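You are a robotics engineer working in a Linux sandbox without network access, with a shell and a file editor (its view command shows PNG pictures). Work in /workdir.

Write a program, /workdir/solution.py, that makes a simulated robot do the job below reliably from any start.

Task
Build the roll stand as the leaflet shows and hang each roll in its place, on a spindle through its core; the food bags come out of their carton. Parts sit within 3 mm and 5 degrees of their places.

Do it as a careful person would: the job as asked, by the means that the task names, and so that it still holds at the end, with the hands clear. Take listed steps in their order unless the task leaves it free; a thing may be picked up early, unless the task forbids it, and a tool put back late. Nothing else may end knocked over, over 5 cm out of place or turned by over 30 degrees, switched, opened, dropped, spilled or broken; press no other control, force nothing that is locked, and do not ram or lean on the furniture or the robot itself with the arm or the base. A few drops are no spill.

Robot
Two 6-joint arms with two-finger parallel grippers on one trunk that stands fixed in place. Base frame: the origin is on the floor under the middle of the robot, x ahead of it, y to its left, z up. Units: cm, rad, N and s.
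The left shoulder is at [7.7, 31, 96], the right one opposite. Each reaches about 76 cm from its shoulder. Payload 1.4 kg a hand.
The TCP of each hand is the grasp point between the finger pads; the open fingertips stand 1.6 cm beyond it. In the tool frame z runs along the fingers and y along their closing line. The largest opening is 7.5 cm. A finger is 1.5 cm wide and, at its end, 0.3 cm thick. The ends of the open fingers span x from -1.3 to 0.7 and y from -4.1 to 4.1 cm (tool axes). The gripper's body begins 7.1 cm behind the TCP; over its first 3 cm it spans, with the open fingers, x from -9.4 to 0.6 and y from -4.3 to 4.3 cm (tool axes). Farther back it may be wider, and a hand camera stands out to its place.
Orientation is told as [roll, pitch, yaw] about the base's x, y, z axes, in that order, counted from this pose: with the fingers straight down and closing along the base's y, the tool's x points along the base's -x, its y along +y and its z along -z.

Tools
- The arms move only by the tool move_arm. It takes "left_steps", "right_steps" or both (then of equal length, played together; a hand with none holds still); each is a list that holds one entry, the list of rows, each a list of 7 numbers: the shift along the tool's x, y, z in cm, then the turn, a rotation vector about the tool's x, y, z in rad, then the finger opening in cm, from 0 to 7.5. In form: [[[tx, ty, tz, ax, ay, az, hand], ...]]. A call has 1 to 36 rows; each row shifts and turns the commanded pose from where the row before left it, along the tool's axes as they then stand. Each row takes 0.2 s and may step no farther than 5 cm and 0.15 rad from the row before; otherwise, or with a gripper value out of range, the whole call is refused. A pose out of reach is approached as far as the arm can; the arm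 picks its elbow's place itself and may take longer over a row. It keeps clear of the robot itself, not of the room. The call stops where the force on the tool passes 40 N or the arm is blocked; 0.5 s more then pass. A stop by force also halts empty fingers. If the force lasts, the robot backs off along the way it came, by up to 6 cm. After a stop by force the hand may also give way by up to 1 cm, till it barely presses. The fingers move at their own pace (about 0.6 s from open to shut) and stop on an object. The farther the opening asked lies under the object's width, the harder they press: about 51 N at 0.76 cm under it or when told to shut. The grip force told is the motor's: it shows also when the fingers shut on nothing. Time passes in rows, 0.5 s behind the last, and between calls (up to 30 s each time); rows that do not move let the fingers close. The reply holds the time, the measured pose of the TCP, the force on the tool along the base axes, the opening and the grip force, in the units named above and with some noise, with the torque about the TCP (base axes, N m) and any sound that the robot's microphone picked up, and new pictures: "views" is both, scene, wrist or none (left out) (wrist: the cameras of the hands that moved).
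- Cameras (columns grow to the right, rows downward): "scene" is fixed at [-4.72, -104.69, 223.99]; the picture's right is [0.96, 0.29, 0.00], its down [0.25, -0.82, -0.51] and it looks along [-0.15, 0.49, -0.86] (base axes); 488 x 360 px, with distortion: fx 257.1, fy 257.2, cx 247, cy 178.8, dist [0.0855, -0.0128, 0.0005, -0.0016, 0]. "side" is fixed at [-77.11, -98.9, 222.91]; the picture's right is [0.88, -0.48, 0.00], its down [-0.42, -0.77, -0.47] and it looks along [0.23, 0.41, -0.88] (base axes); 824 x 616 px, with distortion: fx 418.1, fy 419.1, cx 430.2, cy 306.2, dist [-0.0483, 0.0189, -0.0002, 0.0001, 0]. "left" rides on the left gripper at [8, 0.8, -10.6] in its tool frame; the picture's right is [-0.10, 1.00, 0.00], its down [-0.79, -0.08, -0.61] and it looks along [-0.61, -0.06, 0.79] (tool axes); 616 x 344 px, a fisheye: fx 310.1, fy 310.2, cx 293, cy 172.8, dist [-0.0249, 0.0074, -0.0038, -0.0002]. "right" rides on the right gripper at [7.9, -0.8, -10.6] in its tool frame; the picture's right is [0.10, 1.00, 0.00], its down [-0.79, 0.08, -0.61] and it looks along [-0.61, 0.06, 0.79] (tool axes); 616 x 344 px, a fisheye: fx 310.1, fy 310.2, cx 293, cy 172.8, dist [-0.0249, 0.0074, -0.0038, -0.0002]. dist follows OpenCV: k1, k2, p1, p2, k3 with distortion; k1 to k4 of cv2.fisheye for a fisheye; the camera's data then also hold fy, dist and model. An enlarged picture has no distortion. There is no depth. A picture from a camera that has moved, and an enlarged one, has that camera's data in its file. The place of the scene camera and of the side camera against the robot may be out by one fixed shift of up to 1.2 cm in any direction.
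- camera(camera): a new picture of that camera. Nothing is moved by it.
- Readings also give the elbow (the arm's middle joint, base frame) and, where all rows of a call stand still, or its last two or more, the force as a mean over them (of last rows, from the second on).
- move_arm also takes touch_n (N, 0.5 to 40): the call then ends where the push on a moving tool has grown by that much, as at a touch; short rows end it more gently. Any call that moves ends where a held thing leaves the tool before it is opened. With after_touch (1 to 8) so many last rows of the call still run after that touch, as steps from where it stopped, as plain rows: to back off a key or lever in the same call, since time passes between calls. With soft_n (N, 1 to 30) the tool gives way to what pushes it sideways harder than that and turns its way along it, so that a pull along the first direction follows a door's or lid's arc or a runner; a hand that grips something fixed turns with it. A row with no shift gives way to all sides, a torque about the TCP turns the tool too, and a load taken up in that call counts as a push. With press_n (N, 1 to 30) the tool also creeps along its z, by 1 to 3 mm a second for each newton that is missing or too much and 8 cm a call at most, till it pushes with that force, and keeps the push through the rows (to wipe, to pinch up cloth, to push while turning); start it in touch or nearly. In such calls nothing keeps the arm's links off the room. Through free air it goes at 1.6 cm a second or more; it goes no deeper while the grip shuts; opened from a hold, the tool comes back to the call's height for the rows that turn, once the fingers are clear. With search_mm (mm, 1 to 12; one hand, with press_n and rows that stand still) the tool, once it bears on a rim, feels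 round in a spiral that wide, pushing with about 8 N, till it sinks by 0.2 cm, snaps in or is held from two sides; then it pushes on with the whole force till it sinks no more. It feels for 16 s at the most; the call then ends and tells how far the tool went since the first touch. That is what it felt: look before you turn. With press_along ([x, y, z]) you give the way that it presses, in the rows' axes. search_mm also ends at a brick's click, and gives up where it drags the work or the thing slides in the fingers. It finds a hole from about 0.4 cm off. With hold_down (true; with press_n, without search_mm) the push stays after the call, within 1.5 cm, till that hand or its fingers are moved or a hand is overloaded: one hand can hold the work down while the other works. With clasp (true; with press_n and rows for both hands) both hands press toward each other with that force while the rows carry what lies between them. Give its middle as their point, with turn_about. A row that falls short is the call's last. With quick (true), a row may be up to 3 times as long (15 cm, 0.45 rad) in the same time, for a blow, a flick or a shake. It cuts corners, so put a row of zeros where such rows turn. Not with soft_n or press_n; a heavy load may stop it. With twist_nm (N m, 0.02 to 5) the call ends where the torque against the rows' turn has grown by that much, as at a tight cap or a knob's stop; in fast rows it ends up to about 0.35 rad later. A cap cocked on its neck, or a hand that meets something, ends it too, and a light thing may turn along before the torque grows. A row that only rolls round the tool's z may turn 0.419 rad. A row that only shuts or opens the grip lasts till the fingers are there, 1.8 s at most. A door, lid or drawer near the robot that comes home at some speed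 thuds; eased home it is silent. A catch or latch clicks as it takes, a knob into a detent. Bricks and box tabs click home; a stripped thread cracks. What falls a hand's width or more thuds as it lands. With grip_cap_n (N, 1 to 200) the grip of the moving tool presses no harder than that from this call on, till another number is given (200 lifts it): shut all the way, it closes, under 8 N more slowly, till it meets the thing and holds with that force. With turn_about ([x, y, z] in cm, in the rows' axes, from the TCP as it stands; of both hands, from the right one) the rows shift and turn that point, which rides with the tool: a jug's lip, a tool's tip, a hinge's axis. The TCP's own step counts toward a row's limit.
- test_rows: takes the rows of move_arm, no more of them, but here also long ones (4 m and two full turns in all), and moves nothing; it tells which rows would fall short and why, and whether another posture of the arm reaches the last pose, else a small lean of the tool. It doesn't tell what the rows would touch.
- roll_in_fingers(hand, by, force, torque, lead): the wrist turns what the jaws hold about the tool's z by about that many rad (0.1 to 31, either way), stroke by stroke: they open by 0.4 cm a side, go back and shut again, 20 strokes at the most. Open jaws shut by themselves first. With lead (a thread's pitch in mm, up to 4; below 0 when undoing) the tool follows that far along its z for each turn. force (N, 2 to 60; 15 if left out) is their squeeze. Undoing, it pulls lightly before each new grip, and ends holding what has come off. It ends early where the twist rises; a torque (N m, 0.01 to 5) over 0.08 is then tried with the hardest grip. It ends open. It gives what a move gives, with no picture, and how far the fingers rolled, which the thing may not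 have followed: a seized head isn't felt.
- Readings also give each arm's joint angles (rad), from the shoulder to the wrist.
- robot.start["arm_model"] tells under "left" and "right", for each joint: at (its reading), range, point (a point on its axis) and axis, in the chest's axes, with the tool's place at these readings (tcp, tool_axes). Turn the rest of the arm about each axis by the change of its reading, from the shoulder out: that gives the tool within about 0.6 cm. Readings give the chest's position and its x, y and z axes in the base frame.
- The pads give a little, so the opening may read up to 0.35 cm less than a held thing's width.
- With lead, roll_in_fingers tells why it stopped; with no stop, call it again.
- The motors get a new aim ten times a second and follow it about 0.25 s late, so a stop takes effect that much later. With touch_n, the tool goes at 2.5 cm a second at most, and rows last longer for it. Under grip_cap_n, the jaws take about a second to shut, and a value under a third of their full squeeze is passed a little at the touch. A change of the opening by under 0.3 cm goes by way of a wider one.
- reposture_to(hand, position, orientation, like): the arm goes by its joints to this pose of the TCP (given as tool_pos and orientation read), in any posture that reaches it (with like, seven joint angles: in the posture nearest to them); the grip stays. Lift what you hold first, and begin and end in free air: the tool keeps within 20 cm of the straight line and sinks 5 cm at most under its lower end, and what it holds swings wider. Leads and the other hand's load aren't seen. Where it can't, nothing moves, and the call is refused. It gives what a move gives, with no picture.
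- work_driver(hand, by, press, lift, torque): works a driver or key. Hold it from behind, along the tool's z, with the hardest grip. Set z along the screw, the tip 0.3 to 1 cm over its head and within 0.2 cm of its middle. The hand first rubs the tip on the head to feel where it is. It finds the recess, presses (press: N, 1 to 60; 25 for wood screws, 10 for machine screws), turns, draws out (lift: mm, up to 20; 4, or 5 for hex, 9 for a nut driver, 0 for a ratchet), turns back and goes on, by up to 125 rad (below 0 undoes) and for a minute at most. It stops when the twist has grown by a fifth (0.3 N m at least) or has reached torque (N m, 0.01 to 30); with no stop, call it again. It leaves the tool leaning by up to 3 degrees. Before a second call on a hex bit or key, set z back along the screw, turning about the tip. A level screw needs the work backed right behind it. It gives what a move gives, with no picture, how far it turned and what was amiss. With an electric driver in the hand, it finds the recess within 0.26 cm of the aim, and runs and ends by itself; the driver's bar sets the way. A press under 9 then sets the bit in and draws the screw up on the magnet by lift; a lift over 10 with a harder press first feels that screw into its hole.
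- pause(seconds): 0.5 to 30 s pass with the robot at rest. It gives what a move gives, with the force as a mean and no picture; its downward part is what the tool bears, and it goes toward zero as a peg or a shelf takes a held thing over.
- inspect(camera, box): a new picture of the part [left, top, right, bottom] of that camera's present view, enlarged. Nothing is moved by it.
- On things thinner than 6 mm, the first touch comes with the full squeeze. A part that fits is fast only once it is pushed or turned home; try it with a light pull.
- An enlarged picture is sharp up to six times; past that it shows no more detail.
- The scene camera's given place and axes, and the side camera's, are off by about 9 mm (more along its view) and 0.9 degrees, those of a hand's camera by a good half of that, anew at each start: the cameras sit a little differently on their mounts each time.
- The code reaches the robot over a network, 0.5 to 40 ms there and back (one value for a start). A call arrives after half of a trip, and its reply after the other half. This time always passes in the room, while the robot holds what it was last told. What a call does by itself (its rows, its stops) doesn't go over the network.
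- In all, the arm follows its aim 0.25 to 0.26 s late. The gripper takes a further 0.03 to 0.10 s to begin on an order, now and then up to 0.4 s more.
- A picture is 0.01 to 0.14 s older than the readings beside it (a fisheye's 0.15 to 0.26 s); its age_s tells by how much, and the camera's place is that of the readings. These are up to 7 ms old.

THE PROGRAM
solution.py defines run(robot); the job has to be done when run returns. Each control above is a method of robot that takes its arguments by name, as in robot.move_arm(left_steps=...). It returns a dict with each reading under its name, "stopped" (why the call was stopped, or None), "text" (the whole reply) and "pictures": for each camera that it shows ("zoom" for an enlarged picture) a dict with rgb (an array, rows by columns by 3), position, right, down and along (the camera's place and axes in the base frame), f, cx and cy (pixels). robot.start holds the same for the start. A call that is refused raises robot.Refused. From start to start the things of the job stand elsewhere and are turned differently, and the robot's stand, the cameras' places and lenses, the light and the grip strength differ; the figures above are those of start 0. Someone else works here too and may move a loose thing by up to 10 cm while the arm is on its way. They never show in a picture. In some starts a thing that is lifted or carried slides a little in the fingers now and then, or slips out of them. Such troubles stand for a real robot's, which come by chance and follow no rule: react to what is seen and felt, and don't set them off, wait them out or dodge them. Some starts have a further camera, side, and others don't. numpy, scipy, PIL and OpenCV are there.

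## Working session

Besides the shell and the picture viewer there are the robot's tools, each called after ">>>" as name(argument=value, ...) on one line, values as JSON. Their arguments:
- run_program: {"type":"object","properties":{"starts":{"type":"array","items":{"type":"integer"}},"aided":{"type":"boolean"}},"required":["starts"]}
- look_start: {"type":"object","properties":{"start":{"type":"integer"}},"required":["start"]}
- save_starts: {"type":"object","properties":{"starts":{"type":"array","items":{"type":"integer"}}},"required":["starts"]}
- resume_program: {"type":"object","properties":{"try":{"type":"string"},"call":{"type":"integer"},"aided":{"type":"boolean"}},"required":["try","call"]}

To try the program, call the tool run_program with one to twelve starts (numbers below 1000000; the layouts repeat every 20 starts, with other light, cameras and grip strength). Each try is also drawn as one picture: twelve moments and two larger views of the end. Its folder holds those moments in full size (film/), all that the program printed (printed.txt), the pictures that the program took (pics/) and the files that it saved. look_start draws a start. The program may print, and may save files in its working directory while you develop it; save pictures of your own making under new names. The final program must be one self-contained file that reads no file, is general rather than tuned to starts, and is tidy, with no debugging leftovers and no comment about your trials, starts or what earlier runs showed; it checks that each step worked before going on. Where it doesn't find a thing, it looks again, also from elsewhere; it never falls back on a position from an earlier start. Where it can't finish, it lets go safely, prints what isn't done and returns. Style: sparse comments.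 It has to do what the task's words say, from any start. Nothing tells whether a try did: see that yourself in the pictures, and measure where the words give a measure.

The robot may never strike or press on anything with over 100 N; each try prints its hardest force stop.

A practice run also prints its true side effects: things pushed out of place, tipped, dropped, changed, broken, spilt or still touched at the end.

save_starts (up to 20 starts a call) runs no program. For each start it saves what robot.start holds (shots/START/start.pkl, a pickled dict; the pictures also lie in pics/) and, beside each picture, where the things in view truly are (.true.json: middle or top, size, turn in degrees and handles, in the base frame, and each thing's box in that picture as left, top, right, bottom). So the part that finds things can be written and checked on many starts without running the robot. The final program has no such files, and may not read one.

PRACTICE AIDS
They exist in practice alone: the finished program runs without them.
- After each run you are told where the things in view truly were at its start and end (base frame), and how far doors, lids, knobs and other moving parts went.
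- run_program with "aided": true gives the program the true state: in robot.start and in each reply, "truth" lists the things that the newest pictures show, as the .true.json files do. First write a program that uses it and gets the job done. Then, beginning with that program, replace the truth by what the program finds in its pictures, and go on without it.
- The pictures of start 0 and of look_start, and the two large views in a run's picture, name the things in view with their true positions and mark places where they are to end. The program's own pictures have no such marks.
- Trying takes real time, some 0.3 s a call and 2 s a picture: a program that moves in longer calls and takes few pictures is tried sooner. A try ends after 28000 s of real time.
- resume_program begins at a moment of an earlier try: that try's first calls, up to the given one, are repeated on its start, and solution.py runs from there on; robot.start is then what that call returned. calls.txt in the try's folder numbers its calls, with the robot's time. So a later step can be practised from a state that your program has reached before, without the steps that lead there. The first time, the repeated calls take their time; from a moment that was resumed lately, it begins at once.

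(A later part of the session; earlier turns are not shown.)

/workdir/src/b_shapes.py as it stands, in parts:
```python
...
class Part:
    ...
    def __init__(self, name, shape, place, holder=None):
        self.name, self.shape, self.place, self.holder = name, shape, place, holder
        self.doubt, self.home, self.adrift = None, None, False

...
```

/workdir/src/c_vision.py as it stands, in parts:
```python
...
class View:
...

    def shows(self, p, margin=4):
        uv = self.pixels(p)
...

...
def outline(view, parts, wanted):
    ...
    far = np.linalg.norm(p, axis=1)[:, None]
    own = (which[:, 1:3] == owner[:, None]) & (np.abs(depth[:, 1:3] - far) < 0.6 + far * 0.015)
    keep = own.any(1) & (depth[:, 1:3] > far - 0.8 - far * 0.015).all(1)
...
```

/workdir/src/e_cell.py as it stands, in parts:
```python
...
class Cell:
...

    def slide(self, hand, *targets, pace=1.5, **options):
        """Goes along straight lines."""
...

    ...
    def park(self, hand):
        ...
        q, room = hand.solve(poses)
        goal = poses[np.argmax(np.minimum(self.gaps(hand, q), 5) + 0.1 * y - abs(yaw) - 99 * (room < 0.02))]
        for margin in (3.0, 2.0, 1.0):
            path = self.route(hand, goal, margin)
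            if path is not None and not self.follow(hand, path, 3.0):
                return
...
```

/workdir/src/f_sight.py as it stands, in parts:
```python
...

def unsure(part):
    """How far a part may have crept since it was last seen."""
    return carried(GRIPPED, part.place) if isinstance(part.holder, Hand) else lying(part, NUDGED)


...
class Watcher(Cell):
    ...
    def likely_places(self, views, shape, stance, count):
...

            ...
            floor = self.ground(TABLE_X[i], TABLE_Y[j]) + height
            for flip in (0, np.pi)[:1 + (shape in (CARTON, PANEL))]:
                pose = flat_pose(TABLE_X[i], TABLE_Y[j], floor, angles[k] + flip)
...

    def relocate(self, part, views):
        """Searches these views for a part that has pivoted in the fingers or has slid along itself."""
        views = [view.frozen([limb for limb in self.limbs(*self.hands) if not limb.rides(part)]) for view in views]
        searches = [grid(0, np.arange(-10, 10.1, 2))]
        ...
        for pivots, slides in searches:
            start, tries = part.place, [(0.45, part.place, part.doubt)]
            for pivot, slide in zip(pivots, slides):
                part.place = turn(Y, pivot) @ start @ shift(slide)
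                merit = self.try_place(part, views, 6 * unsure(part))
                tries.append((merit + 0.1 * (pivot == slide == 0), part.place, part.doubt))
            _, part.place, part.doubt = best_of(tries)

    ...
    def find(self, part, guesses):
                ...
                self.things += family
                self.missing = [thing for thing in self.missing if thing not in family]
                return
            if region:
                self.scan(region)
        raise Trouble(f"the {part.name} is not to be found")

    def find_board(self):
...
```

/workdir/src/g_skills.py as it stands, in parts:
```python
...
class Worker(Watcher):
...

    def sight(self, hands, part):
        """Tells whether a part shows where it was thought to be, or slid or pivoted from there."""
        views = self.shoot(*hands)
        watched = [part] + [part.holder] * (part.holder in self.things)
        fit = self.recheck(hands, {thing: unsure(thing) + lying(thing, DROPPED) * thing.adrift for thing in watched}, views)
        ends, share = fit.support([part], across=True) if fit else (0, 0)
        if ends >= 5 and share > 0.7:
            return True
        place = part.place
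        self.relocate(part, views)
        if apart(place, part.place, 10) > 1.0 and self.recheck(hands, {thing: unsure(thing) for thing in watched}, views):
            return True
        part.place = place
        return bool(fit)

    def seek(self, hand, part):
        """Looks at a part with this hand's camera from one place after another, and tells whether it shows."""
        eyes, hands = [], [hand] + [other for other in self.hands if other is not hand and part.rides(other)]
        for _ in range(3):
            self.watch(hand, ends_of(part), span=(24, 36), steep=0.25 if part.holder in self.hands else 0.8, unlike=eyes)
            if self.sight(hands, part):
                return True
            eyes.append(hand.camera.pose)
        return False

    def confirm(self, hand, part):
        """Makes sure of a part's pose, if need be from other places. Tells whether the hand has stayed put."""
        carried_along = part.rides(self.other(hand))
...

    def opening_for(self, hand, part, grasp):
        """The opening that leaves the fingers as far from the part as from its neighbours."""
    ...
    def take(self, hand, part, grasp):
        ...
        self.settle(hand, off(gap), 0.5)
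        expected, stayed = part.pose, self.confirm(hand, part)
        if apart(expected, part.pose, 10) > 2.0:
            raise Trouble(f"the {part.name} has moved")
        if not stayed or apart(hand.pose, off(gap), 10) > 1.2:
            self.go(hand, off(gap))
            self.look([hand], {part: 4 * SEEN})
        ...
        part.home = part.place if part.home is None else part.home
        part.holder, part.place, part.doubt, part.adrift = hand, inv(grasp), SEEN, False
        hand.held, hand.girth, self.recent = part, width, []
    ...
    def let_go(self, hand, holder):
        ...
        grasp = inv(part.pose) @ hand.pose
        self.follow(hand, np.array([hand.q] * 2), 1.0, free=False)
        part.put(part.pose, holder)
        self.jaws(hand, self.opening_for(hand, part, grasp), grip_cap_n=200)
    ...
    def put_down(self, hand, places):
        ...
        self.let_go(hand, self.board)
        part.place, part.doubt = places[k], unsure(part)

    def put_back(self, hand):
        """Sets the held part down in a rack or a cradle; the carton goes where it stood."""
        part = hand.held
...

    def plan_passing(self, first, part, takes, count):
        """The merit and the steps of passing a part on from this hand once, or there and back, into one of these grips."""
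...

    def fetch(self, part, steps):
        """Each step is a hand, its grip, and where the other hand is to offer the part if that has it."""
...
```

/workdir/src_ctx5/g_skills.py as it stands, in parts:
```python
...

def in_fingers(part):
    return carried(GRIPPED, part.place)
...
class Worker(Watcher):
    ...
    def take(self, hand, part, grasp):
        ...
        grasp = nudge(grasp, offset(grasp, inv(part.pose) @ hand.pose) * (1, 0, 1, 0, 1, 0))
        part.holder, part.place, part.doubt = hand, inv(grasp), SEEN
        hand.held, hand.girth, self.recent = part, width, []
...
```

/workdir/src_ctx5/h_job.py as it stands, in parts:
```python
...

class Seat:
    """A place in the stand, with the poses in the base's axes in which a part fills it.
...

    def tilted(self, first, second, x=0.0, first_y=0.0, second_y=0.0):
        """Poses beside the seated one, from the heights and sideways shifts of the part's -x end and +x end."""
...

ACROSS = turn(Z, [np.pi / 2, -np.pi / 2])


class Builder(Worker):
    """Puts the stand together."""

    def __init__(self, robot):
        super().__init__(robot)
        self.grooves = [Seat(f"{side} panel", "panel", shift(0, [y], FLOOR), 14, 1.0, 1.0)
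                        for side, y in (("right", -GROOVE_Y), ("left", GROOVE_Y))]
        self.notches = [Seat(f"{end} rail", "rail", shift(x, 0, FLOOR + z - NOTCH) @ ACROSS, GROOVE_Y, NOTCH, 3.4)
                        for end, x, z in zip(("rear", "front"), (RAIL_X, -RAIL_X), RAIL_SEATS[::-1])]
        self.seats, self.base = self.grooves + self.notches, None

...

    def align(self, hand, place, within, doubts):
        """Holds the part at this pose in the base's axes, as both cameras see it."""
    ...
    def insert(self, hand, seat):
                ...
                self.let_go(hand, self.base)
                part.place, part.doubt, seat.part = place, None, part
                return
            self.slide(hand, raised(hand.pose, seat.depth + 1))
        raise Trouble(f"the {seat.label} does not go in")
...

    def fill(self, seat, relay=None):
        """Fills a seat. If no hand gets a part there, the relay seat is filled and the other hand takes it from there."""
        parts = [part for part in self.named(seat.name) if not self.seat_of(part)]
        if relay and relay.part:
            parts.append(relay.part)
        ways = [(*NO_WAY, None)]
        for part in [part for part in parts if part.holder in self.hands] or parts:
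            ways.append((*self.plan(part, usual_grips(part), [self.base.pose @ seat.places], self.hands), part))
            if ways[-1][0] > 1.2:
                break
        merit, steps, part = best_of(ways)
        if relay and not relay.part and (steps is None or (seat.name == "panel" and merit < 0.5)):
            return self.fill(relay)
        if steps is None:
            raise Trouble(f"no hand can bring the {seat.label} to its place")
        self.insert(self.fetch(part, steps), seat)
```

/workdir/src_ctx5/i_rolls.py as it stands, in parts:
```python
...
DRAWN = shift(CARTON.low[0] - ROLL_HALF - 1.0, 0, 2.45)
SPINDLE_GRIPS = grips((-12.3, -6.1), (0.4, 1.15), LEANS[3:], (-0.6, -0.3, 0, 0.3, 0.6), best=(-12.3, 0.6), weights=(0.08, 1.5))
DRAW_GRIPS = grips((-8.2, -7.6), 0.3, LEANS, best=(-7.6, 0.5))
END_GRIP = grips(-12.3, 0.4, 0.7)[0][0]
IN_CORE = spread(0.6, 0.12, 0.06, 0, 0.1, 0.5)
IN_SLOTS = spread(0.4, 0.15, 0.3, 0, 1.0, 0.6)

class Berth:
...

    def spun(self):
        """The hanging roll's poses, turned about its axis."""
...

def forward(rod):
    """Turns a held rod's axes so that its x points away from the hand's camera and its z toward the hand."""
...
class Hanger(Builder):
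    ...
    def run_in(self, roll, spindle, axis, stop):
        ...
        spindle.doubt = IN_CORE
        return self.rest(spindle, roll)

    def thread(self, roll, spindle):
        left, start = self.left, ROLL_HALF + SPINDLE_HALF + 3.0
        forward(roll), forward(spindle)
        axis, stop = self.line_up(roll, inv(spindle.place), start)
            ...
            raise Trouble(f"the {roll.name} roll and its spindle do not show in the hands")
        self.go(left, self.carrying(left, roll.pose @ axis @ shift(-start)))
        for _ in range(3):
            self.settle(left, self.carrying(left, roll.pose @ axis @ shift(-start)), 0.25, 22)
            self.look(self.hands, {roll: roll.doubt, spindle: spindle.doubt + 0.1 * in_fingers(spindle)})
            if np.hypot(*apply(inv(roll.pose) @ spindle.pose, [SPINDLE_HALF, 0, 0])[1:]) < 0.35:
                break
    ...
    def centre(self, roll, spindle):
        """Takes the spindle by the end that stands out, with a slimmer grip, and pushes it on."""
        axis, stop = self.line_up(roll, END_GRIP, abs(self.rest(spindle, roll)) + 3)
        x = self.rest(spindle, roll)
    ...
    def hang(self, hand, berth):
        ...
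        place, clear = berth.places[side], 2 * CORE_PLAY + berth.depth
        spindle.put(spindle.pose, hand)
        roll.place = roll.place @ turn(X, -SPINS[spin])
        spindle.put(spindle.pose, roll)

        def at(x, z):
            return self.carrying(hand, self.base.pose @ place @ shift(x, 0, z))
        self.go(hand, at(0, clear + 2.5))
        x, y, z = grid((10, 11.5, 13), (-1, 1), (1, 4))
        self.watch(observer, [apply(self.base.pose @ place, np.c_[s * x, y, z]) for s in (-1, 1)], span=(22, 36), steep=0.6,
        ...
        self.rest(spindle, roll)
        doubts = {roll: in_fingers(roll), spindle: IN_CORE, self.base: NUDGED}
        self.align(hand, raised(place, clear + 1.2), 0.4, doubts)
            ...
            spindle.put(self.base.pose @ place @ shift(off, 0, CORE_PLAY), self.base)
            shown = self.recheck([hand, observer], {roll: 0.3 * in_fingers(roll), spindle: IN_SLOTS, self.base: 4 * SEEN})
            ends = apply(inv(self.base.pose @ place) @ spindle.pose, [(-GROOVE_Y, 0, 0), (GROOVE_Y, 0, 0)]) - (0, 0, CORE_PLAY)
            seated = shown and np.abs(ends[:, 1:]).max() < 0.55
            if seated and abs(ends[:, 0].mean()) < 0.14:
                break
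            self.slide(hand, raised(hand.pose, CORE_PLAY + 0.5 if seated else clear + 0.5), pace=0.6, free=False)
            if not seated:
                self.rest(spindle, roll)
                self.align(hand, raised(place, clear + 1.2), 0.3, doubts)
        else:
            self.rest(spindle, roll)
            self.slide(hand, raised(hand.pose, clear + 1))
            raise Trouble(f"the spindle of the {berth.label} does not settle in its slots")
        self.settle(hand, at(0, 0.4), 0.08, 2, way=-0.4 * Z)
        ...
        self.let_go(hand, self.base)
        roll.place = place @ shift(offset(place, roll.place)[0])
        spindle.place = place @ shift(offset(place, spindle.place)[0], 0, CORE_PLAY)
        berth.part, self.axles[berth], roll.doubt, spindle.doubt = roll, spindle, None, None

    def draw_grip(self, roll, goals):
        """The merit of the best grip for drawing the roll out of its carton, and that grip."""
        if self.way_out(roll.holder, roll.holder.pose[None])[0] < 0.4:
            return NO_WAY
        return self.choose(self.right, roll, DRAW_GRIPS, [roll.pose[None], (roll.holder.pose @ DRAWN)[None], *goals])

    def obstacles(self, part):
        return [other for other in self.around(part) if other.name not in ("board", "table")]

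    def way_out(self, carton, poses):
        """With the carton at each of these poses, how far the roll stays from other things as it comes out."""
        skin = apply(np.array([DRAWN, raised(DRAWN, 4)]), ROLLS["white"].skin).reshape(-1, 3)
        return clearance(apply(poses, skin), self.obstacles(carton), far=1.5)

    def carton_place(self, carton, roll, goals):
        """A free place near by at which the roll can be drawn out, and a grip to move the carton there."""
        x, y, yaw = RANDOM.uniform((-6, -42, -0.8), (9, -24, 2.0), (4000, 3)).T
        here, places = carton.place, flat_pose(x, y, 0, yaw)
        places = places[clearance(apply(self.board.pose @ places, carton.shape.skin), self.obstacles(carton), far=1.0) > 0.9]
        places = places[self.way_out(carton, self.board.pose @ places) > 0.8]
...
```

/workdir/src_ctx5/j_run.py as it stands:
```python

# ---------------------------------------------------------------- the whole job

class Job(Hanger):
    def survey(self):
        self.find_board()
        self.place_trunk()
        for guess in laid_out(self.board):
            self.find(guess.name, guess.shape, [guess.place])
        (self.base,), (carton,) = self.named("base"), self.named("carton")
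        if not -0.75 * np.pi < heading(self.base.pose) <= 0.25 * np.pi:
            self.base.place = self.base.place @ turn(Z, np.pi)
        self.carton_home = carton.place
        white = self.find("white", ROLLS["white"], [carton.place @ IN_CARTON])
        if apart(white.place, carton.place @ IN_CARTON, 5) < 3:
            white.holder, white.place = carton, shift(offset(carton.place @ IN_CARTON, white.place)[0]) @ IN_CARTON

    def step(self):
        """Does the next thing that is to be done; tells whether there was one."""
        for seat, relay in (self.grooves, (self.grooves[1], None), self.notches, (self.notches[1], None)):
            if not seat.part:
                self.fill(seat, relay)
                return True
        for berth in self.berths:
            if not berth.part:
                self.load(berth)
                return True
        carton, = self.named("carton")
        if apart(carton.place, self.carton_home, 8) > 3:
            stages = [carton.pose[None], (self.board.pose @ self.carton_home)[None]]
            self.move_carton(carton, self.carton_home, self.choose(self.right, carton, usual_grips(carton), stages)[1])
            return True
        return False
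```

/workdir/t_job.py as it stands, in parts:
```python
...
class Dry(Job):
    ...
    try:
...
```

```bash
cd /workdir && python3 - <<'EOF'
from ed import *
sub('b_shapes.py','self.doubt, self.home, self.adrift = None, None, False','self.doubt, self.home = None, None')
sub('g_skills.py','part.holder, part.place, part.doubt, part.adrift = hand, inv(grasp), SEEN, False','part.holder, part.place, part.doubt = hand, inv(grasp), SEEN')
sub('f_sight.py','''    """How far a part may have crept since it was last seen."""
    return carried(GRIPPED, part.place) if isinstance(part.holder, Hand) else lying(part, NUDGED)
''','''    """How far a part may be from where it was last seen, if it has crept a little."""
    crept = carried(GRIPPED, part.place) if isinstance(part.holder, Hand) else lying(part, NUDGED)
    return crept if part.doubt is None else crept + part.doubt
''')
sub('f_sight.py','shape in (CARTON, PANEL))','shape in (CARTON, PANEL, BASE))')
sub('f_sight.py','''    def relocate(self, part, views):
        """Searches these views for a part that has pivoted in the fingers or has slid along itself."""
''','''    def relocate(self, part, views, bias):
        """Searches these views for a part that has pivoted in the fingers or has slid along itself."""
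''')
sub('f_sight.py','''            start, tries = part.place, [(0.45, part.place, part.doubt)]
''','''            start, doubt, tries = part.place, 5 * unsure(part), [(0.45, part.place, part.doubt)]
''')
sub('f_sight.py','''                merit = self.try_place(part, views, 6 * unsure(part))
                tries.append((merit + 0.1 * (pivot == slide == 0), part.place, part.doubt))
''','''                merit = self.try_place(part, views, doubt) + bias * (pivot == slide == 0)
                tries.append((merit, part.place, part.doubt))
''')
sub('c_vision.py','''    own = (which[:, 1:3]''','''    bright = np.array([DARK not in part.shape.colours for part in parts])[owner, None]
    colour = np.where((colour == DARK) & bright & (depth > far + 4), OTHER, colour)
    own = (which[:, 1:3]''')
sub('e_cell.py','''    def slide(self''','''    def reframe(self, rod, pose):
        """Gives a round part other axes, and leaves it and its contents where they are."""
        inside = [(thing, thing.pose) for thing in self.contents(rod)]
        rod.doubt = carried(rod.doubt, inv(rod.pose) @ pose)
        rod.put(pose, rod.holder)
        for thing, kept in inside:
            thing.put(kept, rod)

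    def relax(self, hand):
        """Stops pressing on whatever the hand touches."""
        self.follow(hand, np.array([hand.q] * 2), 1.0, free=False)

    def slide(self''')
sub('g_skills.py','''        self.follow(hand, np.array([hand.q] * 2), 1.0, free=False)
''','''        self.relax(hand)
''')
sub('g_skills.py','''        part.place, part.doubt = places[k], unsure(part)
''','''        part.place, part.doubt = places[k], unsure(part)
        if isinstance(part.shape, Rod):
            self.reframe(part, unspun(part.pose))
''')
between('g_skills.py','    def sight(self','    def seek','''    def sight(self, hands, part):
        """Tells whether a part shows where it was thought to be, or slid or pivoted from there."""
        views, watched = self.shoot(*hands), [part] + [part.holder] * (part.holder in self.things)

        def support():
            fit = self.recheck(hands, {thing: unsure(thing) for thing in watched}, views)
            return fit and fit.support([part])[0] >= 25 and fit.support([part], across=True)

        ends = support()
        if ends and ends[0] >= 5 and ends[1] > 0.7:
            return True
        place, doubt = part.place, part.doubt
        self.relocate(part, views, 0.16 if ends and ends[0] < 5 else 0.05)
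        if apart(place, part.place, 10) > 1.0 and support():
            return True
        part.place, part.doubt = place, doubt
        return bool(ends)

''')
between('g_skills.py','    def seek(self','    def opening_for','''    def seek(self, hand, part):
        """Looks at a part with this hand's camera from one place after another. Returns which look showed it, or 0."""
        eyes, hands = [], [hand] + [self.other(hand)] * part.rides(self.other(hand))
        for attempt in range(1, 5):
            if self.sight(hands, part):
                return attempt
            eyes.append(hand.camera.pose)
            if attempt < 4:
                self.watch(hand, ends_of(part), span=(24, 36), steep=0.25 if len(hands) > 1 else 0.8, unlike=eyes)
        return 0

''')
sub('g_skills.py','''        expected, stayed = part.pose, self.confirm(hand, part)
        if apart(expected, part.pose, 10) > 2.0:
            raise Trouble(f"the {part.name} has moved")
        if not stayed or apart(hand.pose, off(gap), 10) > 1.2:
''','''        expected, seen = part.pose, self.seek(hand, part)
        if not seen and part.holder not in self.hands:
            self.forget(part.holder if part.holder.shape is CARTON else part)
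        if not seen or apart(expected, part.pose, 10) > 2.0:
            raise Trouble(f"the {part.name} is not where it was")
        if apart(hand.pose, off(gap), 10) > 1.2:
''')
between('g_skills.py','    def plan_passing','    def fetch','''    def plan_passing(self, first, part, takes, and_back):
        """The merit and the steps of passing a part on from this hand, and perhaps back, into one of these rated grips."""
        options, second, last = usual_grips(part), self.other(first), []
        if second.held or first.held not in (part, None):
            return NO_WAY
        if and_back:
            way = self.plan_hand_over(second, (options[0], self.rate(second, part, options, [], np.inf)), takes)
            if not way:
                return NO_WAY
            takes, last = (way[1][None], np.array(way[:1])), [(first, *way[2:])]
        if first.held:
            gives = inv(part.place)[None], np.full(1, 2.0)
        else:
            gives = options[0], self.rate(first, part, options, [part.pose[None]], np.inf)
        way = self.plan_hand_over(first, gives, takes)
        return (way[0], [(first, way[1], None)] * (not first.held) + [(second, *way[2:])] + last) if way else NO_WAY

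    def plan(self, part, options, goals, takers):
        """The best way to get a part into one of these hands with a grip that serves at the goals: merit and steps."""
        if part.holder in takers and self.serves(part.holder, goals):
            return 2.0, []
        ways = [NO_WAY]
        for hand in takers:
            if not hand.held and part.holder not in self.hands:
                merit, grasp = self.choose(hand, part, options, [part.pose[None], *goals])
                ways.append((merit, [(hand, grasp, None)]))
        if best_of(ways)[0] < 0.2:
            takes = {hand: (options[0], self.rate(hand, part, options, goals, np.inf)) for hand in takers}
            ways += [self.plan_passing(self.other(hand), part, takes[hand], False) for hand in takers]
            for hand in takers * 3:
                if best_of(ways)[0] < -0.6 and (part.shape is not PANEL or part.holder is hand):
                    ways.append(self.plan_passing(hand, part, takes[hand], True))
        return best_of(ways) if np.isfinite(best_of(ways)[0]) else NO_WAY

''')
# ---- stand
between('h_job.py','class Seat:','    def tilted','''class Slot:
    """A place in the stand, with the poses in the base's axes in which a part fills it, and the parts now in it."""

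    def __init__(self, label, name, places):
        self.label, self.name, self.places = label, name, places
        self.parts, self.redone = {}, 0


class Seat(Slot):
    """The part's ends, at the lever from its middle, meet the joint at the entry's height; it is clear at the depth."""

    def __init__(self, label, name, places, lever, entry, depth):
        super().__init__(label, name, places)
        self.lever, self.entry, self.depth = lever, entry, depth

''')
sub('h_job.py','''ACROSS = turn(Z, [np.pi / 2, -np.pi / 2])
''','''ACROSS = turn(Z, [np.pi / 2, -np.pi / 2])
IN_PLACE = spread(0.35, 0.15, 0.25, 0.4, 0.8, 0.7)


def misfit(part, place):
    """How far a part of the stand is from its place, along itself or at its ends across; 1 is what is allowed."""
    ends = apply(inv(place) @ part.place, [(-GROOVE_Y, 0, 0), (GROOVE_Y, 0, 0)])
    lengthwise, across = {"panel": (0.35, 0.4), "rail": (0.35, 0.4), "spindle": (0.23, 0.55)}.get(part.name, (0.23, 0.8))
    return max(abs(ends[:, 0].mean()) / lengthwise, abs(ends[:, 1:]).max() / across)
''')
between('h_job.py','        self.seats, self.base','    def align','''        self.slots, self.base = self.grooves + self.notches, None

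    def slot_of(self, part):
        return next((slot for slot in self.slots if part in slot.parts), None)

    def vacate(self, slot):
        if slot:
            for part in slot.parts:
                part.doubt = unsure(part)
            slot.parts = {}

    def forget(self, part):
        self.vacate(self.slot_of(part))
        super().forget(part)

    def take(self, hand, part, grasp):
        super().take(hand, part, grasp)
        self.vacate(self.slot_of(part))

    def audit(self, slot, hands):
        """Looks whether a slot's parts sit in their places. If they do not, the slot is to be filled anew."""
        doubts, eyes, shown = {**dict.fromkeys(slot.parts, IN_PLACE), self.base: NUDGED}, [], False
        for hand in hands + hands[:1] + [None]:
            if self.recheck(hands, doubts):
                shown, worst = True, max(misfit(*item) for item in slot.parts.items())
                if worst < 1 + 0.25 * slot.redone:
                    for part, place in slot.parts.items():
                        part.place = place @ shift(offset(place, part.place)[0] * (part.shape is not RAIL))
                        part.doubt = None
                    return
            if hand:
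                eyes.append(hand.camera.pose)
                ends = sorted(ends_of(next(iter(slot.parts))), key=lambda end: np.linalg.norm(end[0] - hand.shoulder()))
                self.watch(hand, ends[:1], span=(20, 30), steep=0.7, unlike=eyes)
        slot.redone += 1
        for part in list(slot.parts) * (not shown):
            self.forget(part)
        self.vacate(slot)
        raise Trouble(f"the {slot.label} does not sit in its place")

''')
sub('h_job.py','in_fingers(part)','unsure(part)')
sub('h_job.py','''                part.place, part.doubt, seat.part = place, None, part
                return
''','''                part.place, seat.parts = place, {part: place}
                return self.audit(seat, [observer, hand])
''')
between('h_job.py','    def fill(self',None,'''    def fill(self, seat, relay=None):
        """Fills a seat. If no hand gets a part there, the relay seat is filled and the other hand takes it from there."""
        parts = [part for part in self.named(seat.name) if self.slot_of(part) in (None, relay)]
        ways = [(*NO_WAY, None)]
        for part in [part for part in parts if part.holder in self.hands] or sorted(parts, key=lambda p: bool(self.slot_of(p))):
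            ways.append((*self.plan(part, usual_grips(part), [self.base.pose @ seat.places], self.hands), part))
            if ways[-1][0] > 1.2:
                break
        merit, steps, part = best_of(ways)
        if relay and not relay.parts and merit < 0.5:
            return self.fill(relay)
        if steps is None:
            raise Trouble(f"no hand can bring the {seat.label} to its place")
        self.insert(self.fetch(part, steps), seat)
''')
# ---- rolls
between('i_rolls.py','DRAWN =','SPINDLE_GRIPS','''HALF_OUT, DRAWN = shift(-11.6, 0, 2.25), shift(CARTON.low[0] - ROLL_HALF - 1.0, 0, 2.45)
''')
between('i_rolls.py','DRAW_GRIPS','END_GRIP','')
between('i_rolls.py','IN_SLOTS','    def spun','''

class Berth(Slot):
    """Where a roll hangs on its spindle."""

    def __init__(self, name, x, seat):
        super().__init__(f"{name} roll", name, shift(x, 0, FLOOR + seat + SPINDLE_R - CORE_PLAY) @ ACROSS)
        self.depth = panel_top(x + 1) - seat

''')
between('i_rolls.py','def forward(rod)','    def show','''def draw_grips(place, xs):
    """Grips on a roll at this place in the carton that keep the fingers off the carton's mouth."""
    grasps, cost = grips(xs, 0.4, LEANS, best=(xs[-1], 0.45))
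    keep = clearance(apply(place @ grasps, finger_skin(4.0)), [Part("carton", CARTON, shift())]) > 1.1
    return grasps[keep], cost[keep]


class Hanger(Builder):
    """Threads the rolls on their spindles and hangs them."""

    def __init__(self, robot):
        super().__init__(robot)
        self.berths = [Berth(*item) for item in zip(ROLLS, SPINDLE_X[::-1], SPINDLE_SEATS[::-1])]
        self.slots, self.carton = self.slots + self.berths, None

    def vacate(self, slot):
        if slot in self.berths and slot.parts:
            roll, spindle = slot.parts
            spindle.put(spindle.pose, roll)
        super().vacate(slot)

    def rest(self, spindle, roll):
        """Lets the spindle lie on the bottom of the core. Returns how far it is off the roll's middle."""
        x = (inv(roll.pose) @ spindle.pose)[0, 3]
        spindle.put(unspun(roll.pose) @ shift(x, 0, -CORE_PLAY), roll)
        return x

    def forward(self, rod):
        """Turns a held rod's axes so that its x points away from the hand's camera and its z toward the hand."""
        tool = inv(rod.place)
        self.reframe(rod, rod.pose @ turn(X, np.arctan2(tool[1, 2], -tool[2, 2])) @ turn(Z, np.pi * (tool[0, 0] > 0)))

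''')
between('i_rolls.py','        forward(roll), forward(spindle)','        self.go(left, self.carrying(left, roll.pose @ axis @ shift(-start)))','''        self.forward(roll)
        self.forward(spindle)
        axis, stop = self.line_up(roll, inv(spindle.place), start)
        for _ in range(3):
            self.show(left, self.carrying(left, roll.pose @ axis @ shift(8 - start)))
            fit = self.recheck(self.hands, {roll: unsure(roll), spindle: unsure(spindle)})
            if not fit or fit.support([spindle])[0] > 45:
                break
        if not fit:
            raise Trouble(f"the {roll.name} roll or its spindle has shifted in the fingers")
''')
sub('i_rolls.py','''            self.look(self.hands, {roll: roll.doubt, spindle: spindle.doubt + 0.1 * in_fingers(spindle)})
''','''            if not self.recheck(self.hands, {roll: roll.doubt + 0.1 * unsure(roll)}):
                raise Trouble(f"the {roll.name} roll has shifted in the fingers")
''')
sub('i_rolls.py','''        axis, stop = self.line_up(roll, END_GRIP''','''        axis, stop = self.line_up(roll, END_GRIP''')
between('i_rolls.py','''        spindle.put(spindle.pose, hand)
        roll.place''','''        def at(x, z)''','''        self.reframe(roll, roll.pose @ turn(X, -SPINS[spin]))

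''')
between('i_rolls.py','''        x, y, z = grid((10, 11.5, 13)''','''        self.rest(spindle, roll)
        doubts''','''        x, y, z = grid((6, 10, 12, 13), (-1, 1), (1, 4))
        self.watch(observer, [apply(self.base.pose @ place, np.c_[x, y, z])], span=(18, 28), steep=0.6, avoid=hand.ghost(at(0, 0)))
''')
sub('i_rolls.py','{roll: in_fingers(roll), spindle: IN_CORE','{roll: unsure(roll), spindle: IN_CORE')
sub('i_rolls.py','{roll: 0.3 * in_fingers(roll), spindle: IN_SLOTS,','{roll: 0.3 * unsure(roll), spindle: IN_PLACE,')
sub('i_rolls.py','''            if seated and abs(ends[:, 0].mean()) < 0.14:
                break
            self.slide(hand, raised(hand.pose, CORE_PLAY + 0.5 if seated else clear + 0.5), pace=0.6, free=False)
            if not seated:
                self.rest(spindle, roll)
''','''            if seated and abs(ends[:, 0].mean()) < 0.14:
                break
            self.rest(spindle, roll)
            self.slide(hand, raised(hand.pose, CORE_PLAY + 0.5 if seated else clear + 0.5), pace=0.6, free=False)
            if not seated:
''')
sub('i_rolls.py','''        else:
            self.rest(spindle, roll)
            self.slide(hand, raised(hand.pose, clear + 1))''','''        else:
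            self.slide(hand, raised(hand.pose, clear + 1))''')
between('i_rolls.py','''        roll.place = place @ shift(offset''','    def obstacles','''        roll.place = place @ shift(offset(place, roll.place)[0])
        berth.parts = {roll: place, spindle: raised(place, CORE_PLAY)}
        self.audit(berth, [observer, hand])

    def packed(self, part):
        """Whether a part lies in the carton."""
        return (self.carton in self.things and part.name == "white"
                and clearance(apply(part.pose, part.shape.skin)[None], [self.carton])[0] < -0.4)

    def stow(self, roll):
        roll.holder, roll.place = self.carton, shift(apply(inv(self.carton.pose), roll.pose[:3, 3])[0], *IN_CARTON[1:3, 3])

    def strokes(self, roll, goals):
        """The merit and the grip of each stroke that draws the roll out: by its end at first, then near its middle."""
        if self.way_out(self.carton.pose[None])[0] < 0.4:
            return [NO_WAY]
        here, half_out, drawn = (self.carton.pose @ place[None] for place in (roll.place, HALF_OUT, DRAWN))
        if roll.place[0, 3] < HALF_OUT[0, 3] + 0.6:
            return [self.choose(self.right, roll, draw_grips(roll.place, (-5, -4, -3)), [here, drawn, *goals])]
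        return [self.choose(self.right, roll, draw_grips(roll.place, (-9, -8.5)), [here, half_out]),
                self.choose(self.right, roll, draw_grips(HALF_OUT, (-5, -4, -3)), [half_out, drawn, *goals])]

''')
between('i_rolls.py','    def way_out',None,'''    def way_out(self, poses):
        """With the carton at each of these poses, how far the roll stays from other things as it comes out."""
        skin = apply(np.array([DRAWN, raised(DRAWN, 4)]), ROLLS["white"].skin).reshape(-1, 3)
        return clearance(apply(poses, skin), self.obstacles(self.carton), far=1.5)

    def carton_place(self, roll, goals):
        """A free place near by at which the roll can be drawn out."""
        carton = self.carton
        x, y, yaw = RANDOM.uniform((-6, -42, -0.8), (9, -24, 2.0), (4000, 3)).T
        here, places = carton.place, flat_pose(x, y, 0, yaw)
        places = places[clearance(apply(self.board.pose @ places, carton.shape.skin), self.obstacles(carton), far=1.0) > 0.9]
        places = places[self.way_out(self.board.pose @ places) > 0.8]
        ease = self.ease(self.right, roll, (self.board.pose @ places @ DRAWN)[:, None], draw_grips(HALF_OUT, [-4])[0][::3]).max(1)
        ways = [NO_WAY]
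        for place in places[np.argsort(apart(here, places, 10) - 60 * ease)][:60:3]:
            carton.place = place
            merit = min(merit for merit, _ in self.strokes(roll, goals))
            carton.place = here
            ways.append((min(merit, self.carton_grip(place)[0]) - 0.02 * apart(here, place, 10), place))
        return best_of(ways)[1]

    def carton_grip(self, place):
        stages = [self.carton.pose[None], (self.board.pose @ place)[None]]
        return self.choose(self.right, self.carton, usual_grips(self.carton), stages)

    def move_carton(self, place):
        merit, grasp = NO_WAY if place is None else self.carton_grip(place)
        if np.isinf(merit):
            raise Trouble("the carton cannot be moved")
        self.take(self.right, self.carton, grasp)
        self.lift(self.right)
        self.put_down(self.right, place[None])

    def unpack(self, roll, goals):
        """Draws the roll out of its carton, which is first set where there is room for that."""
        hand, carton = self.right, self.carton
        if min(merit for merit, _ in self.strokes(roll, goals)) < 0.5:
            self.move_carton(self.carton_place(roll, goals))
        for _ in range(3):
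            (merit, grasp), *more = self.strokes(roll, goals)
            if np.isinf(merit):
                break
            self.take(hand, roll, grasp)
            start, end = hand.pose, carton.pose @ (raised(HALF_OUT, 0.15) @ shift(-0.2) if more else DRAWN)
            self.watch(self.left, ends_of(carton), span=(26, 45), avoid=hand.ghost(self.carrying(hand, end)))
            self.slide(hand, raised(start, 0.15), self.carrying(hand, end), pace=0.8)
            if not self.recheck(self.hands, {carton: FOUND}) or apart(roll.pose, end, 5) > 1.5:
                self.slide(hand, raised(start, 0.15), pace=0.8)
                self.let_go(hand, carton)
                self.forget(carton)
                raise Trouble("the food bags do not come out of their carton")
            if not more:
                return self.lift(hand)
            self.let_go(hand, carton)
            self.stow(roll)
        raise Trouble("the food bags cannot be reached in their carton")

    def load(self, berth):
        """Brings a roll and a spindle together and hangs them."""
        if not self.named(berth.name):
            raise Trouble(f"the {berth.label} is missing")
        (roll,), goals = self.named(berth.name), [self.base.pose @ berth.spun()]
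        if self.right.held is roll and not self.serves(self.right, goals):
            self.put_back(self.right)
        if roll.holder is self.carton:
            self.unpack(roll, goals)
        errands = [(roll, self.plan(roll, usual_grips(roll), goals, [self.right])[1])]
        if not self.contents(roll):
            free = [spindle for spindle in self.named("spindle") if spindle.holder in self.hands] or [
                spindle for spindle in self.named("spindle") if spindle.holder in (self.board, self.base) and not self.slot_of(spindle)]
            if not free:
                raise Trouble("a spindle is missing")
            _, steps, spindle = best_of([(*self.plan(spindle, SPINDLE_GRIPS, [], [self.left]), spindle) for spindle in free])
            errands.append((spindle, steps))
        for part, steps in sorted(errands, key=lambda errand: -len(errand[1] or ())):
            self.fetch(part, steps)
        if not self.contents(roll):
            self.thread(roll, self.left.held)
        spindle, = self.contents(roll)
        self.forward(roll)
        if self.rest(spindle, roll) > 0.9:
            self.centre(roll, spindle)
        self.hang(self.right, berth)
''')
open('src/j_run.py','w').write('''

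# ---------------------------------------------------------------- the whole job

class Job(Hanger):
    """Does one step after another, and picks up the thread after a setback."""

    def survey(self):
        self.find_board()
        self.place_trunk()
        self.missing = laid_out(self.board)
        self.base, self.carton = self.missing[:2]
        self.missing.append(Part("white", ROLLS["white"], IN_CARTON, self.carton))
        self.missing[-1].doubt = SEEN
        self.retrieve()

    def guesses(self, part):
        """Places in the board's axes at which a missing part may well be."""
        places = [inv(self.board.pose) @ part.pose]
        if part.shape is SPINDLE:
            for roll in [roll for name in ROLLS for roll in self.named(name) if not self.slot_of(roll)]:
                if np.linalg.norm(roll.pose[:3, 3] - part.pose[:3, 3]) < 20:
                    places += list(inv(self.board.pose) @ unspun(roll.pose) @ shift(np.arange(-15, 16, 3), 0, -CORE_PLAY))
        slides = (0, -3, 3, -6, 6) if part.shape in (PANEL, RAIL, SPINDLE) else (0,)
        return places + [place @ shift(x) for x in slides for place in rests(part)]

    def nest(self, part):
        """Notes what a part that has been found lies in, and which way round the base is to be built on."""
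        if self.packed(part):
            self.stow(part)
        if part is self.base and len(self.family(part)) == 1 and not -0.75 * np.pi < heading(part.pose) <= 0.25 * np.pi:
            part.place = part.place @ turn(Z, np.pi)
        for roll in [roll for name in ROLLS for roll in self.named(name) if part.shape is SPINDLE]:
            ends = apply(inv(roll.pose) @ part.pose, [(-ROLL_HALF, 0, 0), (ROLL_HALF, 0, 0)])
            if np.linalg.norm(ends[:, 1:], axis=1).max() < CORE_R and abs(ends[:, 0]).min() < 1.3 * ROLL_HALF:
                self.rest(part, roll)

    def retrieve(self):
        """Looks for all that is missing. What is not found stays missing."""
        for part in list(self.missing):
            if part in self.missing and self.find(part, self.guesses(part)):
                self.nest(part)

    def step(self):
        """Does the next thing that is to be done; tells whether there was one."""
        if self.base not in self.things:
            raise Trouble("the base is missing")
        slot = next((slot for slot in self.slots if not slot.parts), None)
        if slot in self.berths:
            self.load(slot)
        elif slot in self.notches:
            self.fill(slot)
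        elif slot and any(later.parts for later in self.notches):
            raise Trouble(f"the {slot.label} is out of place under the rails")
        elif slot:
            self.fill(slot, self.grooves[1] if slot is self.grooves[0] else None)
        elif self.carton.home is not None and (abs(offset(self.carton.home, self.carton.place)) > (2.5, 2.5, 9, 9, 9, 0.3)).any():
            self.move_carton(self.carton.home)
        else:
            for slot in self.slots[::-1]:
                self.audit(slot, self.hands)
            return False
        return True

    def recover(self, setbacks):
        """Finds out how things stand. After every second setback in a row, rolls and spindles are taken up afresh."""
        for hand in self.hands:
            self.relax(hand)
            if hand.held and self.packed(hand.held):
                roll = hand.held
                self.let_go(hand, self.carton)
                self.stow(roll)
            elif self.gaps(hand, hand.q[None], parts=self.still())[0] < 1.0 and hand.reaches(raised(hand.pose, 4)) > 0:
                self.slide(hand, raised(hand.pose, 4), touch_n=30)
        for hand, part in [(hand, hand.held) for hand in self.hands if hand.held]:
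            seen = self.seek(self.other(hand), part)
            for thing in self.contents(part):
                if seen and not self.seek(self.other(hand), thing):
                    self.forget(thing)
            if not seen or part is self.carton or (setbacks % 2 == 0 and isinstance(part.shape, Rod)):
                self.put_back(hand)
            if not seen:
                self.forget(part)
        if self.base in self.things and not self.seek(min(self.hands, key=lambda hand: bool(hand.held)), self.base):
            self.forget(self.base)
        self.retrieve()

    def work(self):
        setbacks = 0
        for _ in range(45):
            try:
                if self.base is None:
                    self.survey()
                elif setbacks:
                    self.recover(setbacks)
                if not self.step():
                    return True
                setbacks = 0
            except (Trouble, self.robot.Refused) as trouble:
                print(f"Setback: {trouble}.")
                setbacks += 1
                if setbacks > 7:
                    break
        return False

    def withdraw(self):
        """Sets down what is still held, and takes the hands clear of the work."""
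        for hand in self.hands * 3:
            try:
                if hand.held:
                    self.put_back(hand)
                self.park(hand)
            except (Trouble, self.robot.Refused) as trouble:
                print(f"Setback: {trouble}.")


def run(robot):
    job = Job(robot)
    done = job.work()
    job.withdraw()
    undone = [slot.label for slot in job.slots if not slot.parts] or ["putting the carton back and the last check"]
    print("The stand is built and the rolls hang." if done else f"Not done: {', '.join(undone)}.")
''')
sub('f_sight.py','''                self.missing = [thing for thing in self.missing if thing not in family]
                return
            if region:
                self.scan(region)
        raise Trouble(f"the {part.name} is not to be found")
''','''                self.missing = [thing for thing in self.missing if thing not in family]
                return True
            if region:
                self.scan(region)
        return False
''')
sub('e_cell.py','''        goal = poses[np.argmax(np.minimum(self.gaps(hand, q), 5) + 0.1 * y - abs(yaw) - 99 * (room < 0.02))]
''','''        goal = poses[np.argmax(np.minimum(self.gaps(hand, q), 5) + 0.1 * y - abs(yaw) - 99 * (room < 0.02))]
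        if apart(hand.pose, goal) < 3:
            return
''')
EOF
python3 - <<'EOF'
s=open('/workdir/t_job.py').read()
s=s.replace("    def recheck(s,*a): s.looks+=1;return True\n","""    def recheck(s,*a):
        s.looks+=1
        class F:
            def support(s,*a,**k): return 99,1.
        return F()
    def shoot(s,*a): return None
""").replace("c.carton_home=c.named('carton')[0].place;","c.carton=c.named('carton')[0];\n    for x in c.things[8:]: x.doubt=SEEN\n    ").replace("(inv(s.board.pose)@p)[:2,3].round()},{np.degrees(heading(p))","p[0,:2,3].round()},{np.degrees(heading(p[0]))")
open('/workdir/t_job.py','w').write(s)
EOF
python3 -m pyflakes src/*.py 2>/dev/null | head -3; ./build.sh && time ./dry.sh
```

```text
2357 solution.py
0 L:pa(-5 l.8) L:pa(1 l.4) L:ra(4 l.3) R:ra(-1 l-0.1H) L:ra(0 l.2) R:si(-1 l.4) L:sp(-12 l.6) R:br(-3 l.4) L:sp(-12 l.6) R:bl(-3 l.4) L:sp(-12 l.6) R:wh(-8 l.4) R:wh(-3 l.3) L:sp(-12 l.7) | rows 1896 calls 243 looks 56 34s
1 L:pa(1 l.4) L:pa(1 l.3) L:ra(-3 l.7) L:ra(0 l.2) R:si(-4 l.4) L:sp(-6 l.6) off6.0 L:sp(-12 l.7) R:br(-3 l.4) L:sp(-6 l.6) off6.0 L:sp(-12 l.7) R:bl(-3 l.4) L:sp(-6 l.6) off6.0 L:sp(-12 l.7) R:ca(-2 l.2) put[  1. -42.],20 R:wh(-8 l.5) R:wh(-3 l.3) L:sp(-6 l.6) off6.0 L:sp(-12 l.7) R:ca(-2 l.2) put[  0. -41.],0 | rows 2292 calls 317 looks 63 30s
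2 L:pa(1 l.3) R:pa(1 l.4) L:pa(1 l.3) L:ra(4 l.1) R:ra(-1 l-0.1H) L:ra(0 l.2) R:si(-1 l.4) L:sp(-12 l.4) R:br(-3 l.4) L:sp(-12 l.3) off0.1 R:bl(-3 l.4) L:sp(-12 l.4) R:wh(-8 l.4) R:wh(-3 l.3) L:sp(-6 l.7) off5.9 L:sp(-12 l.7) | rows 1987 calls 271 looks 61 34s
3 L:pa(-5 l.6) L:pa(1 l.3) L:ra(4 l.2) R:ra(1 l0H) L:ra(0 l.2) R:si(-1 l.4) L:sp(-12 l.6) R:br(-3 l.4) L:sp(-12 l.6) R:bl(-3 l.4) L:sp(-12 l.6) R:wh(-8 l.4) R:wh(-5 l.0) L:sp(-12 l.7) | rows 1948 calls 245 looks 56 26s
4 L:pa(-1 l.6) L:pa(1 l.3) L:ra(-6 l.8) L:ra(0 l.2) R:si(-1 l.4) L:sp(-6 l.6) off6.0 L:sp(-12 l.7) R:br(-3 l.4) L:sp(-6 l.6) off6.0 L:sp(-12 l.7) R:bl(-3 l.4) L:sp(-6 l.6) off6.0 L:sp(-12 l.7) R:wh(-3 l.3) L:sp(-6 l.6) off6.0 L:sp(-12 l.7) | rows 1972 calls 272 looks 56 29s
5 L:pa(1 l.5) L:pa(1 l.3) L:ra(4 l.0) R:ra(1 l0H) L:ra(0 l.2) R:si(-1 l.4) L:sp(-12 l.5) R:br(-3 l.4) L:sp(-12 l.5) R:bl(-3 l.4) L:sp(-12 l.6) R:ca(-2 l.2) put[  3. -41.],17 R:wh(-8 l.4) R:wh(-3 l.3) L:sp(-12 l.5) R:ca(-2 l.2) put[  0. -41.],0 | rows 2011 calls 275 looks 60 26s
6 L:pa(1 l.4) L:pa(1 l.3) L:ra(4 l.1) R:ra(1 l0H) L:ra(0 l.2) R:si(-1 l.4) L:sp(-12 l.5) R:br(-3 l.4) L:sp(-12 l.4) R:bl(-3 l.4) L:sp(-12 l.4) R:wh(-3 l.2) L:sp(-12 l.5) off0.1 | rows 1842 calls 231 looks 53 21s
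7 L:pa(1 l.6) R:pa(1 l.4) L:pa(1 l.6) L:ra(4 l.3) R:ra(1 l0H) L:ra(0 l.5) R:si(-1 l.4) L:sp(-12 l.6) R:br(-3 l.4) L:sp(-12 l.6) R:bl(-3 l.4) L:sp(-12 l.6) R:wh(-3 l.2) L:sp(-12 l.7) | rows 1816 calls 242 looks 57 31s
8 L:pa(-5 l.7) L:pa(1 l.3) L:ra(3 l.0) R:ra(1 l0H) L:ra(0 l.2) 
   !! Trouble('the right hand cannot get out of the way') step:52 fill:164 insert:112 go:187 make_room:203 park:216 | rows 490 calls 70 looks 14 11s
9 L:pa(1 l.3) L:pa(1 l.3) L:ra(0 l.2) L:ra(0 l.2) R:si(-1 l.4) L:sp(-6 l.1) off6.4 L:sp(-12 l.7) R:br(-3 l.3) L:sp(-6 l.1) off6.4 L:sp(-12 l.7) R:bl(-3 l.4) L:sp(-6 l.1) off6.4 L:sp(-12 l.7) R:ca(-2 l.2) put[  7. -41.],39 R:wh(-8 l.4) R:wh(-3 l.3) L:sp(-6 l.1) off6.4 L:sp(-12 l.7) R:ca(-2 l.2) put[  0. -41.],0 | rows 2255 calls 315 looks 63 43s
10 L:pa(1 l.3) R:pa(1 l.3) L:pa(1 l.3) R:ra(-3 l.7) L:ra(0 l.2) R:si(-1 l.4) L:sp(-6 l.6) off6.0 L:sp(-12 l.7) R:br(-3 l.4) L:sp(-6 l.6) off6.0 L:sp(-12 l.7) R:bl(-3 l.4) L:sp(-6 l.6) off6.0 L:sp(-12 l.7) R:wh(-3 l.2) L:sp(-6 l.6) off6.0 L:sp(-12 l.7) | rows 1963 calls 286 looks 60 30s
11 L:pa(1 l.5) L:pa(1 l.4) L:ra(-9 l.8) R:ra(9 l.1) L:ra(-1 l-0.1H) L:ra(0 l.2) R:si(-2 l.2) L:sp(-12 l.6) R:br(-3 l.4) L:sp(-12 l.6) R:bl(-3 l.4) L:sp(-12 l.6) R:wh(-3 l.4) L:sp(-12 l.7) | rows 1888 calls 239 looks 54 28s
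12 L:pa(1 l.3) L:pa(1 l.3) L:ra(4 l.2) R:ra(1 l0H) L:ra(0 l.2) R:si(-3 l.3) L:sp(-12 l.6) R:br(-3 l.4) L:sp(-12 l.6) R:bl(-3 l.4) L:sp(-12 l.6) R:ca(-2 l.2) put[ -4. -42.],44 R:wh(-8 l.4) R:wh(-3 l.3) L:sp(-12 l.6) R:ca(-2 l.2) put[  0. -41.],0 | rows 2097 calls 274 looks 60 30s
13 L:pa(-5 l.6) L:pa(1 l.3) L:ra(4 l.1) R:ra(1 l0H) L:ra(0 l.2) R:si(-1 l.4) L:sp(-12 l.6) R:br(-3 l.4) L:sp(-12 l.6) R:bl(-3 l.4) L:sp(-12 l.6) R:wh(-3 l.2) L:sp(-12 l.7) | rows 1827 calls 230 looks 53 26s
14 L:pa(-5 l.6) L:pa(1 l.3) L:ra(-6 l.3) R:ra(-8 l.8) L:ra(0 l.2) R:si(-5 l.4) L:sp(-12 l.6) R:br(-3 l.5) L:sp(-12 l.6) R:bl(-3 l.4) L:sp(-12 l.6) R:ca(-2 l.2) put[  1. -41.],5 R:wh(-8 l.4) R:wh(-3 l.3) L:sp(-12 l.6) | rows 1809 calls 256 looks 58 34s
15 L:pa(1 l.3) L:pa(-5 l.9) L:ra(-4 l.8) R:ra(-8 l.4) L:ra(0 l.2) R:si(-1 l.4) L:sp(-12 l.6) R:br(-3 l.4) L:sp(-12 l.6) R:bl(-3 l.4) L:sp(-12 l.6) R:wh(-8 l.4) R:wh(-3 l.3) L:sp(-6 l.1) off6.4 L:sp(-12 l.7) | rows 1954 calls 256 looks 57 31s
16 L:pa(-5 l.6) L:pa(1 l.3) L:ra(4 l.1) R:ra(1 l0H) L:ra(0 l.2) R:si(-3 l.4) L:sp(-12 l.3) off0.3 R:br(-3 l.4) L:sp(-12 l.3) off0.1 R:bl(-2 l.4) L:sp(-12 l.3) off0.1 R:ca(-2 l.2) put[ -0. -42.],15 R:wh(-8 l.4) R:wh(-3 l.3) L:sp(-12 l.4) | rows 2029 calls 259 looks 58 27s
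17 L:pa(-5 l.8) L:pa(1 l.4) L:ra(4 l.3) R:ra(1 l0H) L:ra(0 l.2) 
   !! Trouble('the right hand cannot get out of the way') step:52 fill:164 insert:112 go:187 make_room:203 park:216 | rows 459 calls 68 looks 14 11s
18 L:pa(-5 l.6) L:pa(1 l.3) L:ra(4 l.2) R:ra(1 l0H) L:ra(0 l.2) 
   !! Trouble('the right hand cannot get out of the way') step:52 fill:164 insert:112 go:187 make_room:203 park:216 | rows 489 calls 69 looks 14 12s
19 L:pa(1 l.6) L:pa(1 l.3) L:ra(0 l.5) L:ra(0 l.2) R:sp(-2 l.3) L:sp(-12 l.6) R:si(-3 l.0) off0.4 R:sp(-4 l.1) L:sp(-12 l.6) R:br(-3 l.2) 
   !! Trouble('no free way for the right hand') step:50 load:281 fetch:309 take:16 take:75 take:148 go:197 | rows 1037 calls 138 looks 26 26s
real	5m7.858s
user	9m16.437s
sys	0m13.015s
```

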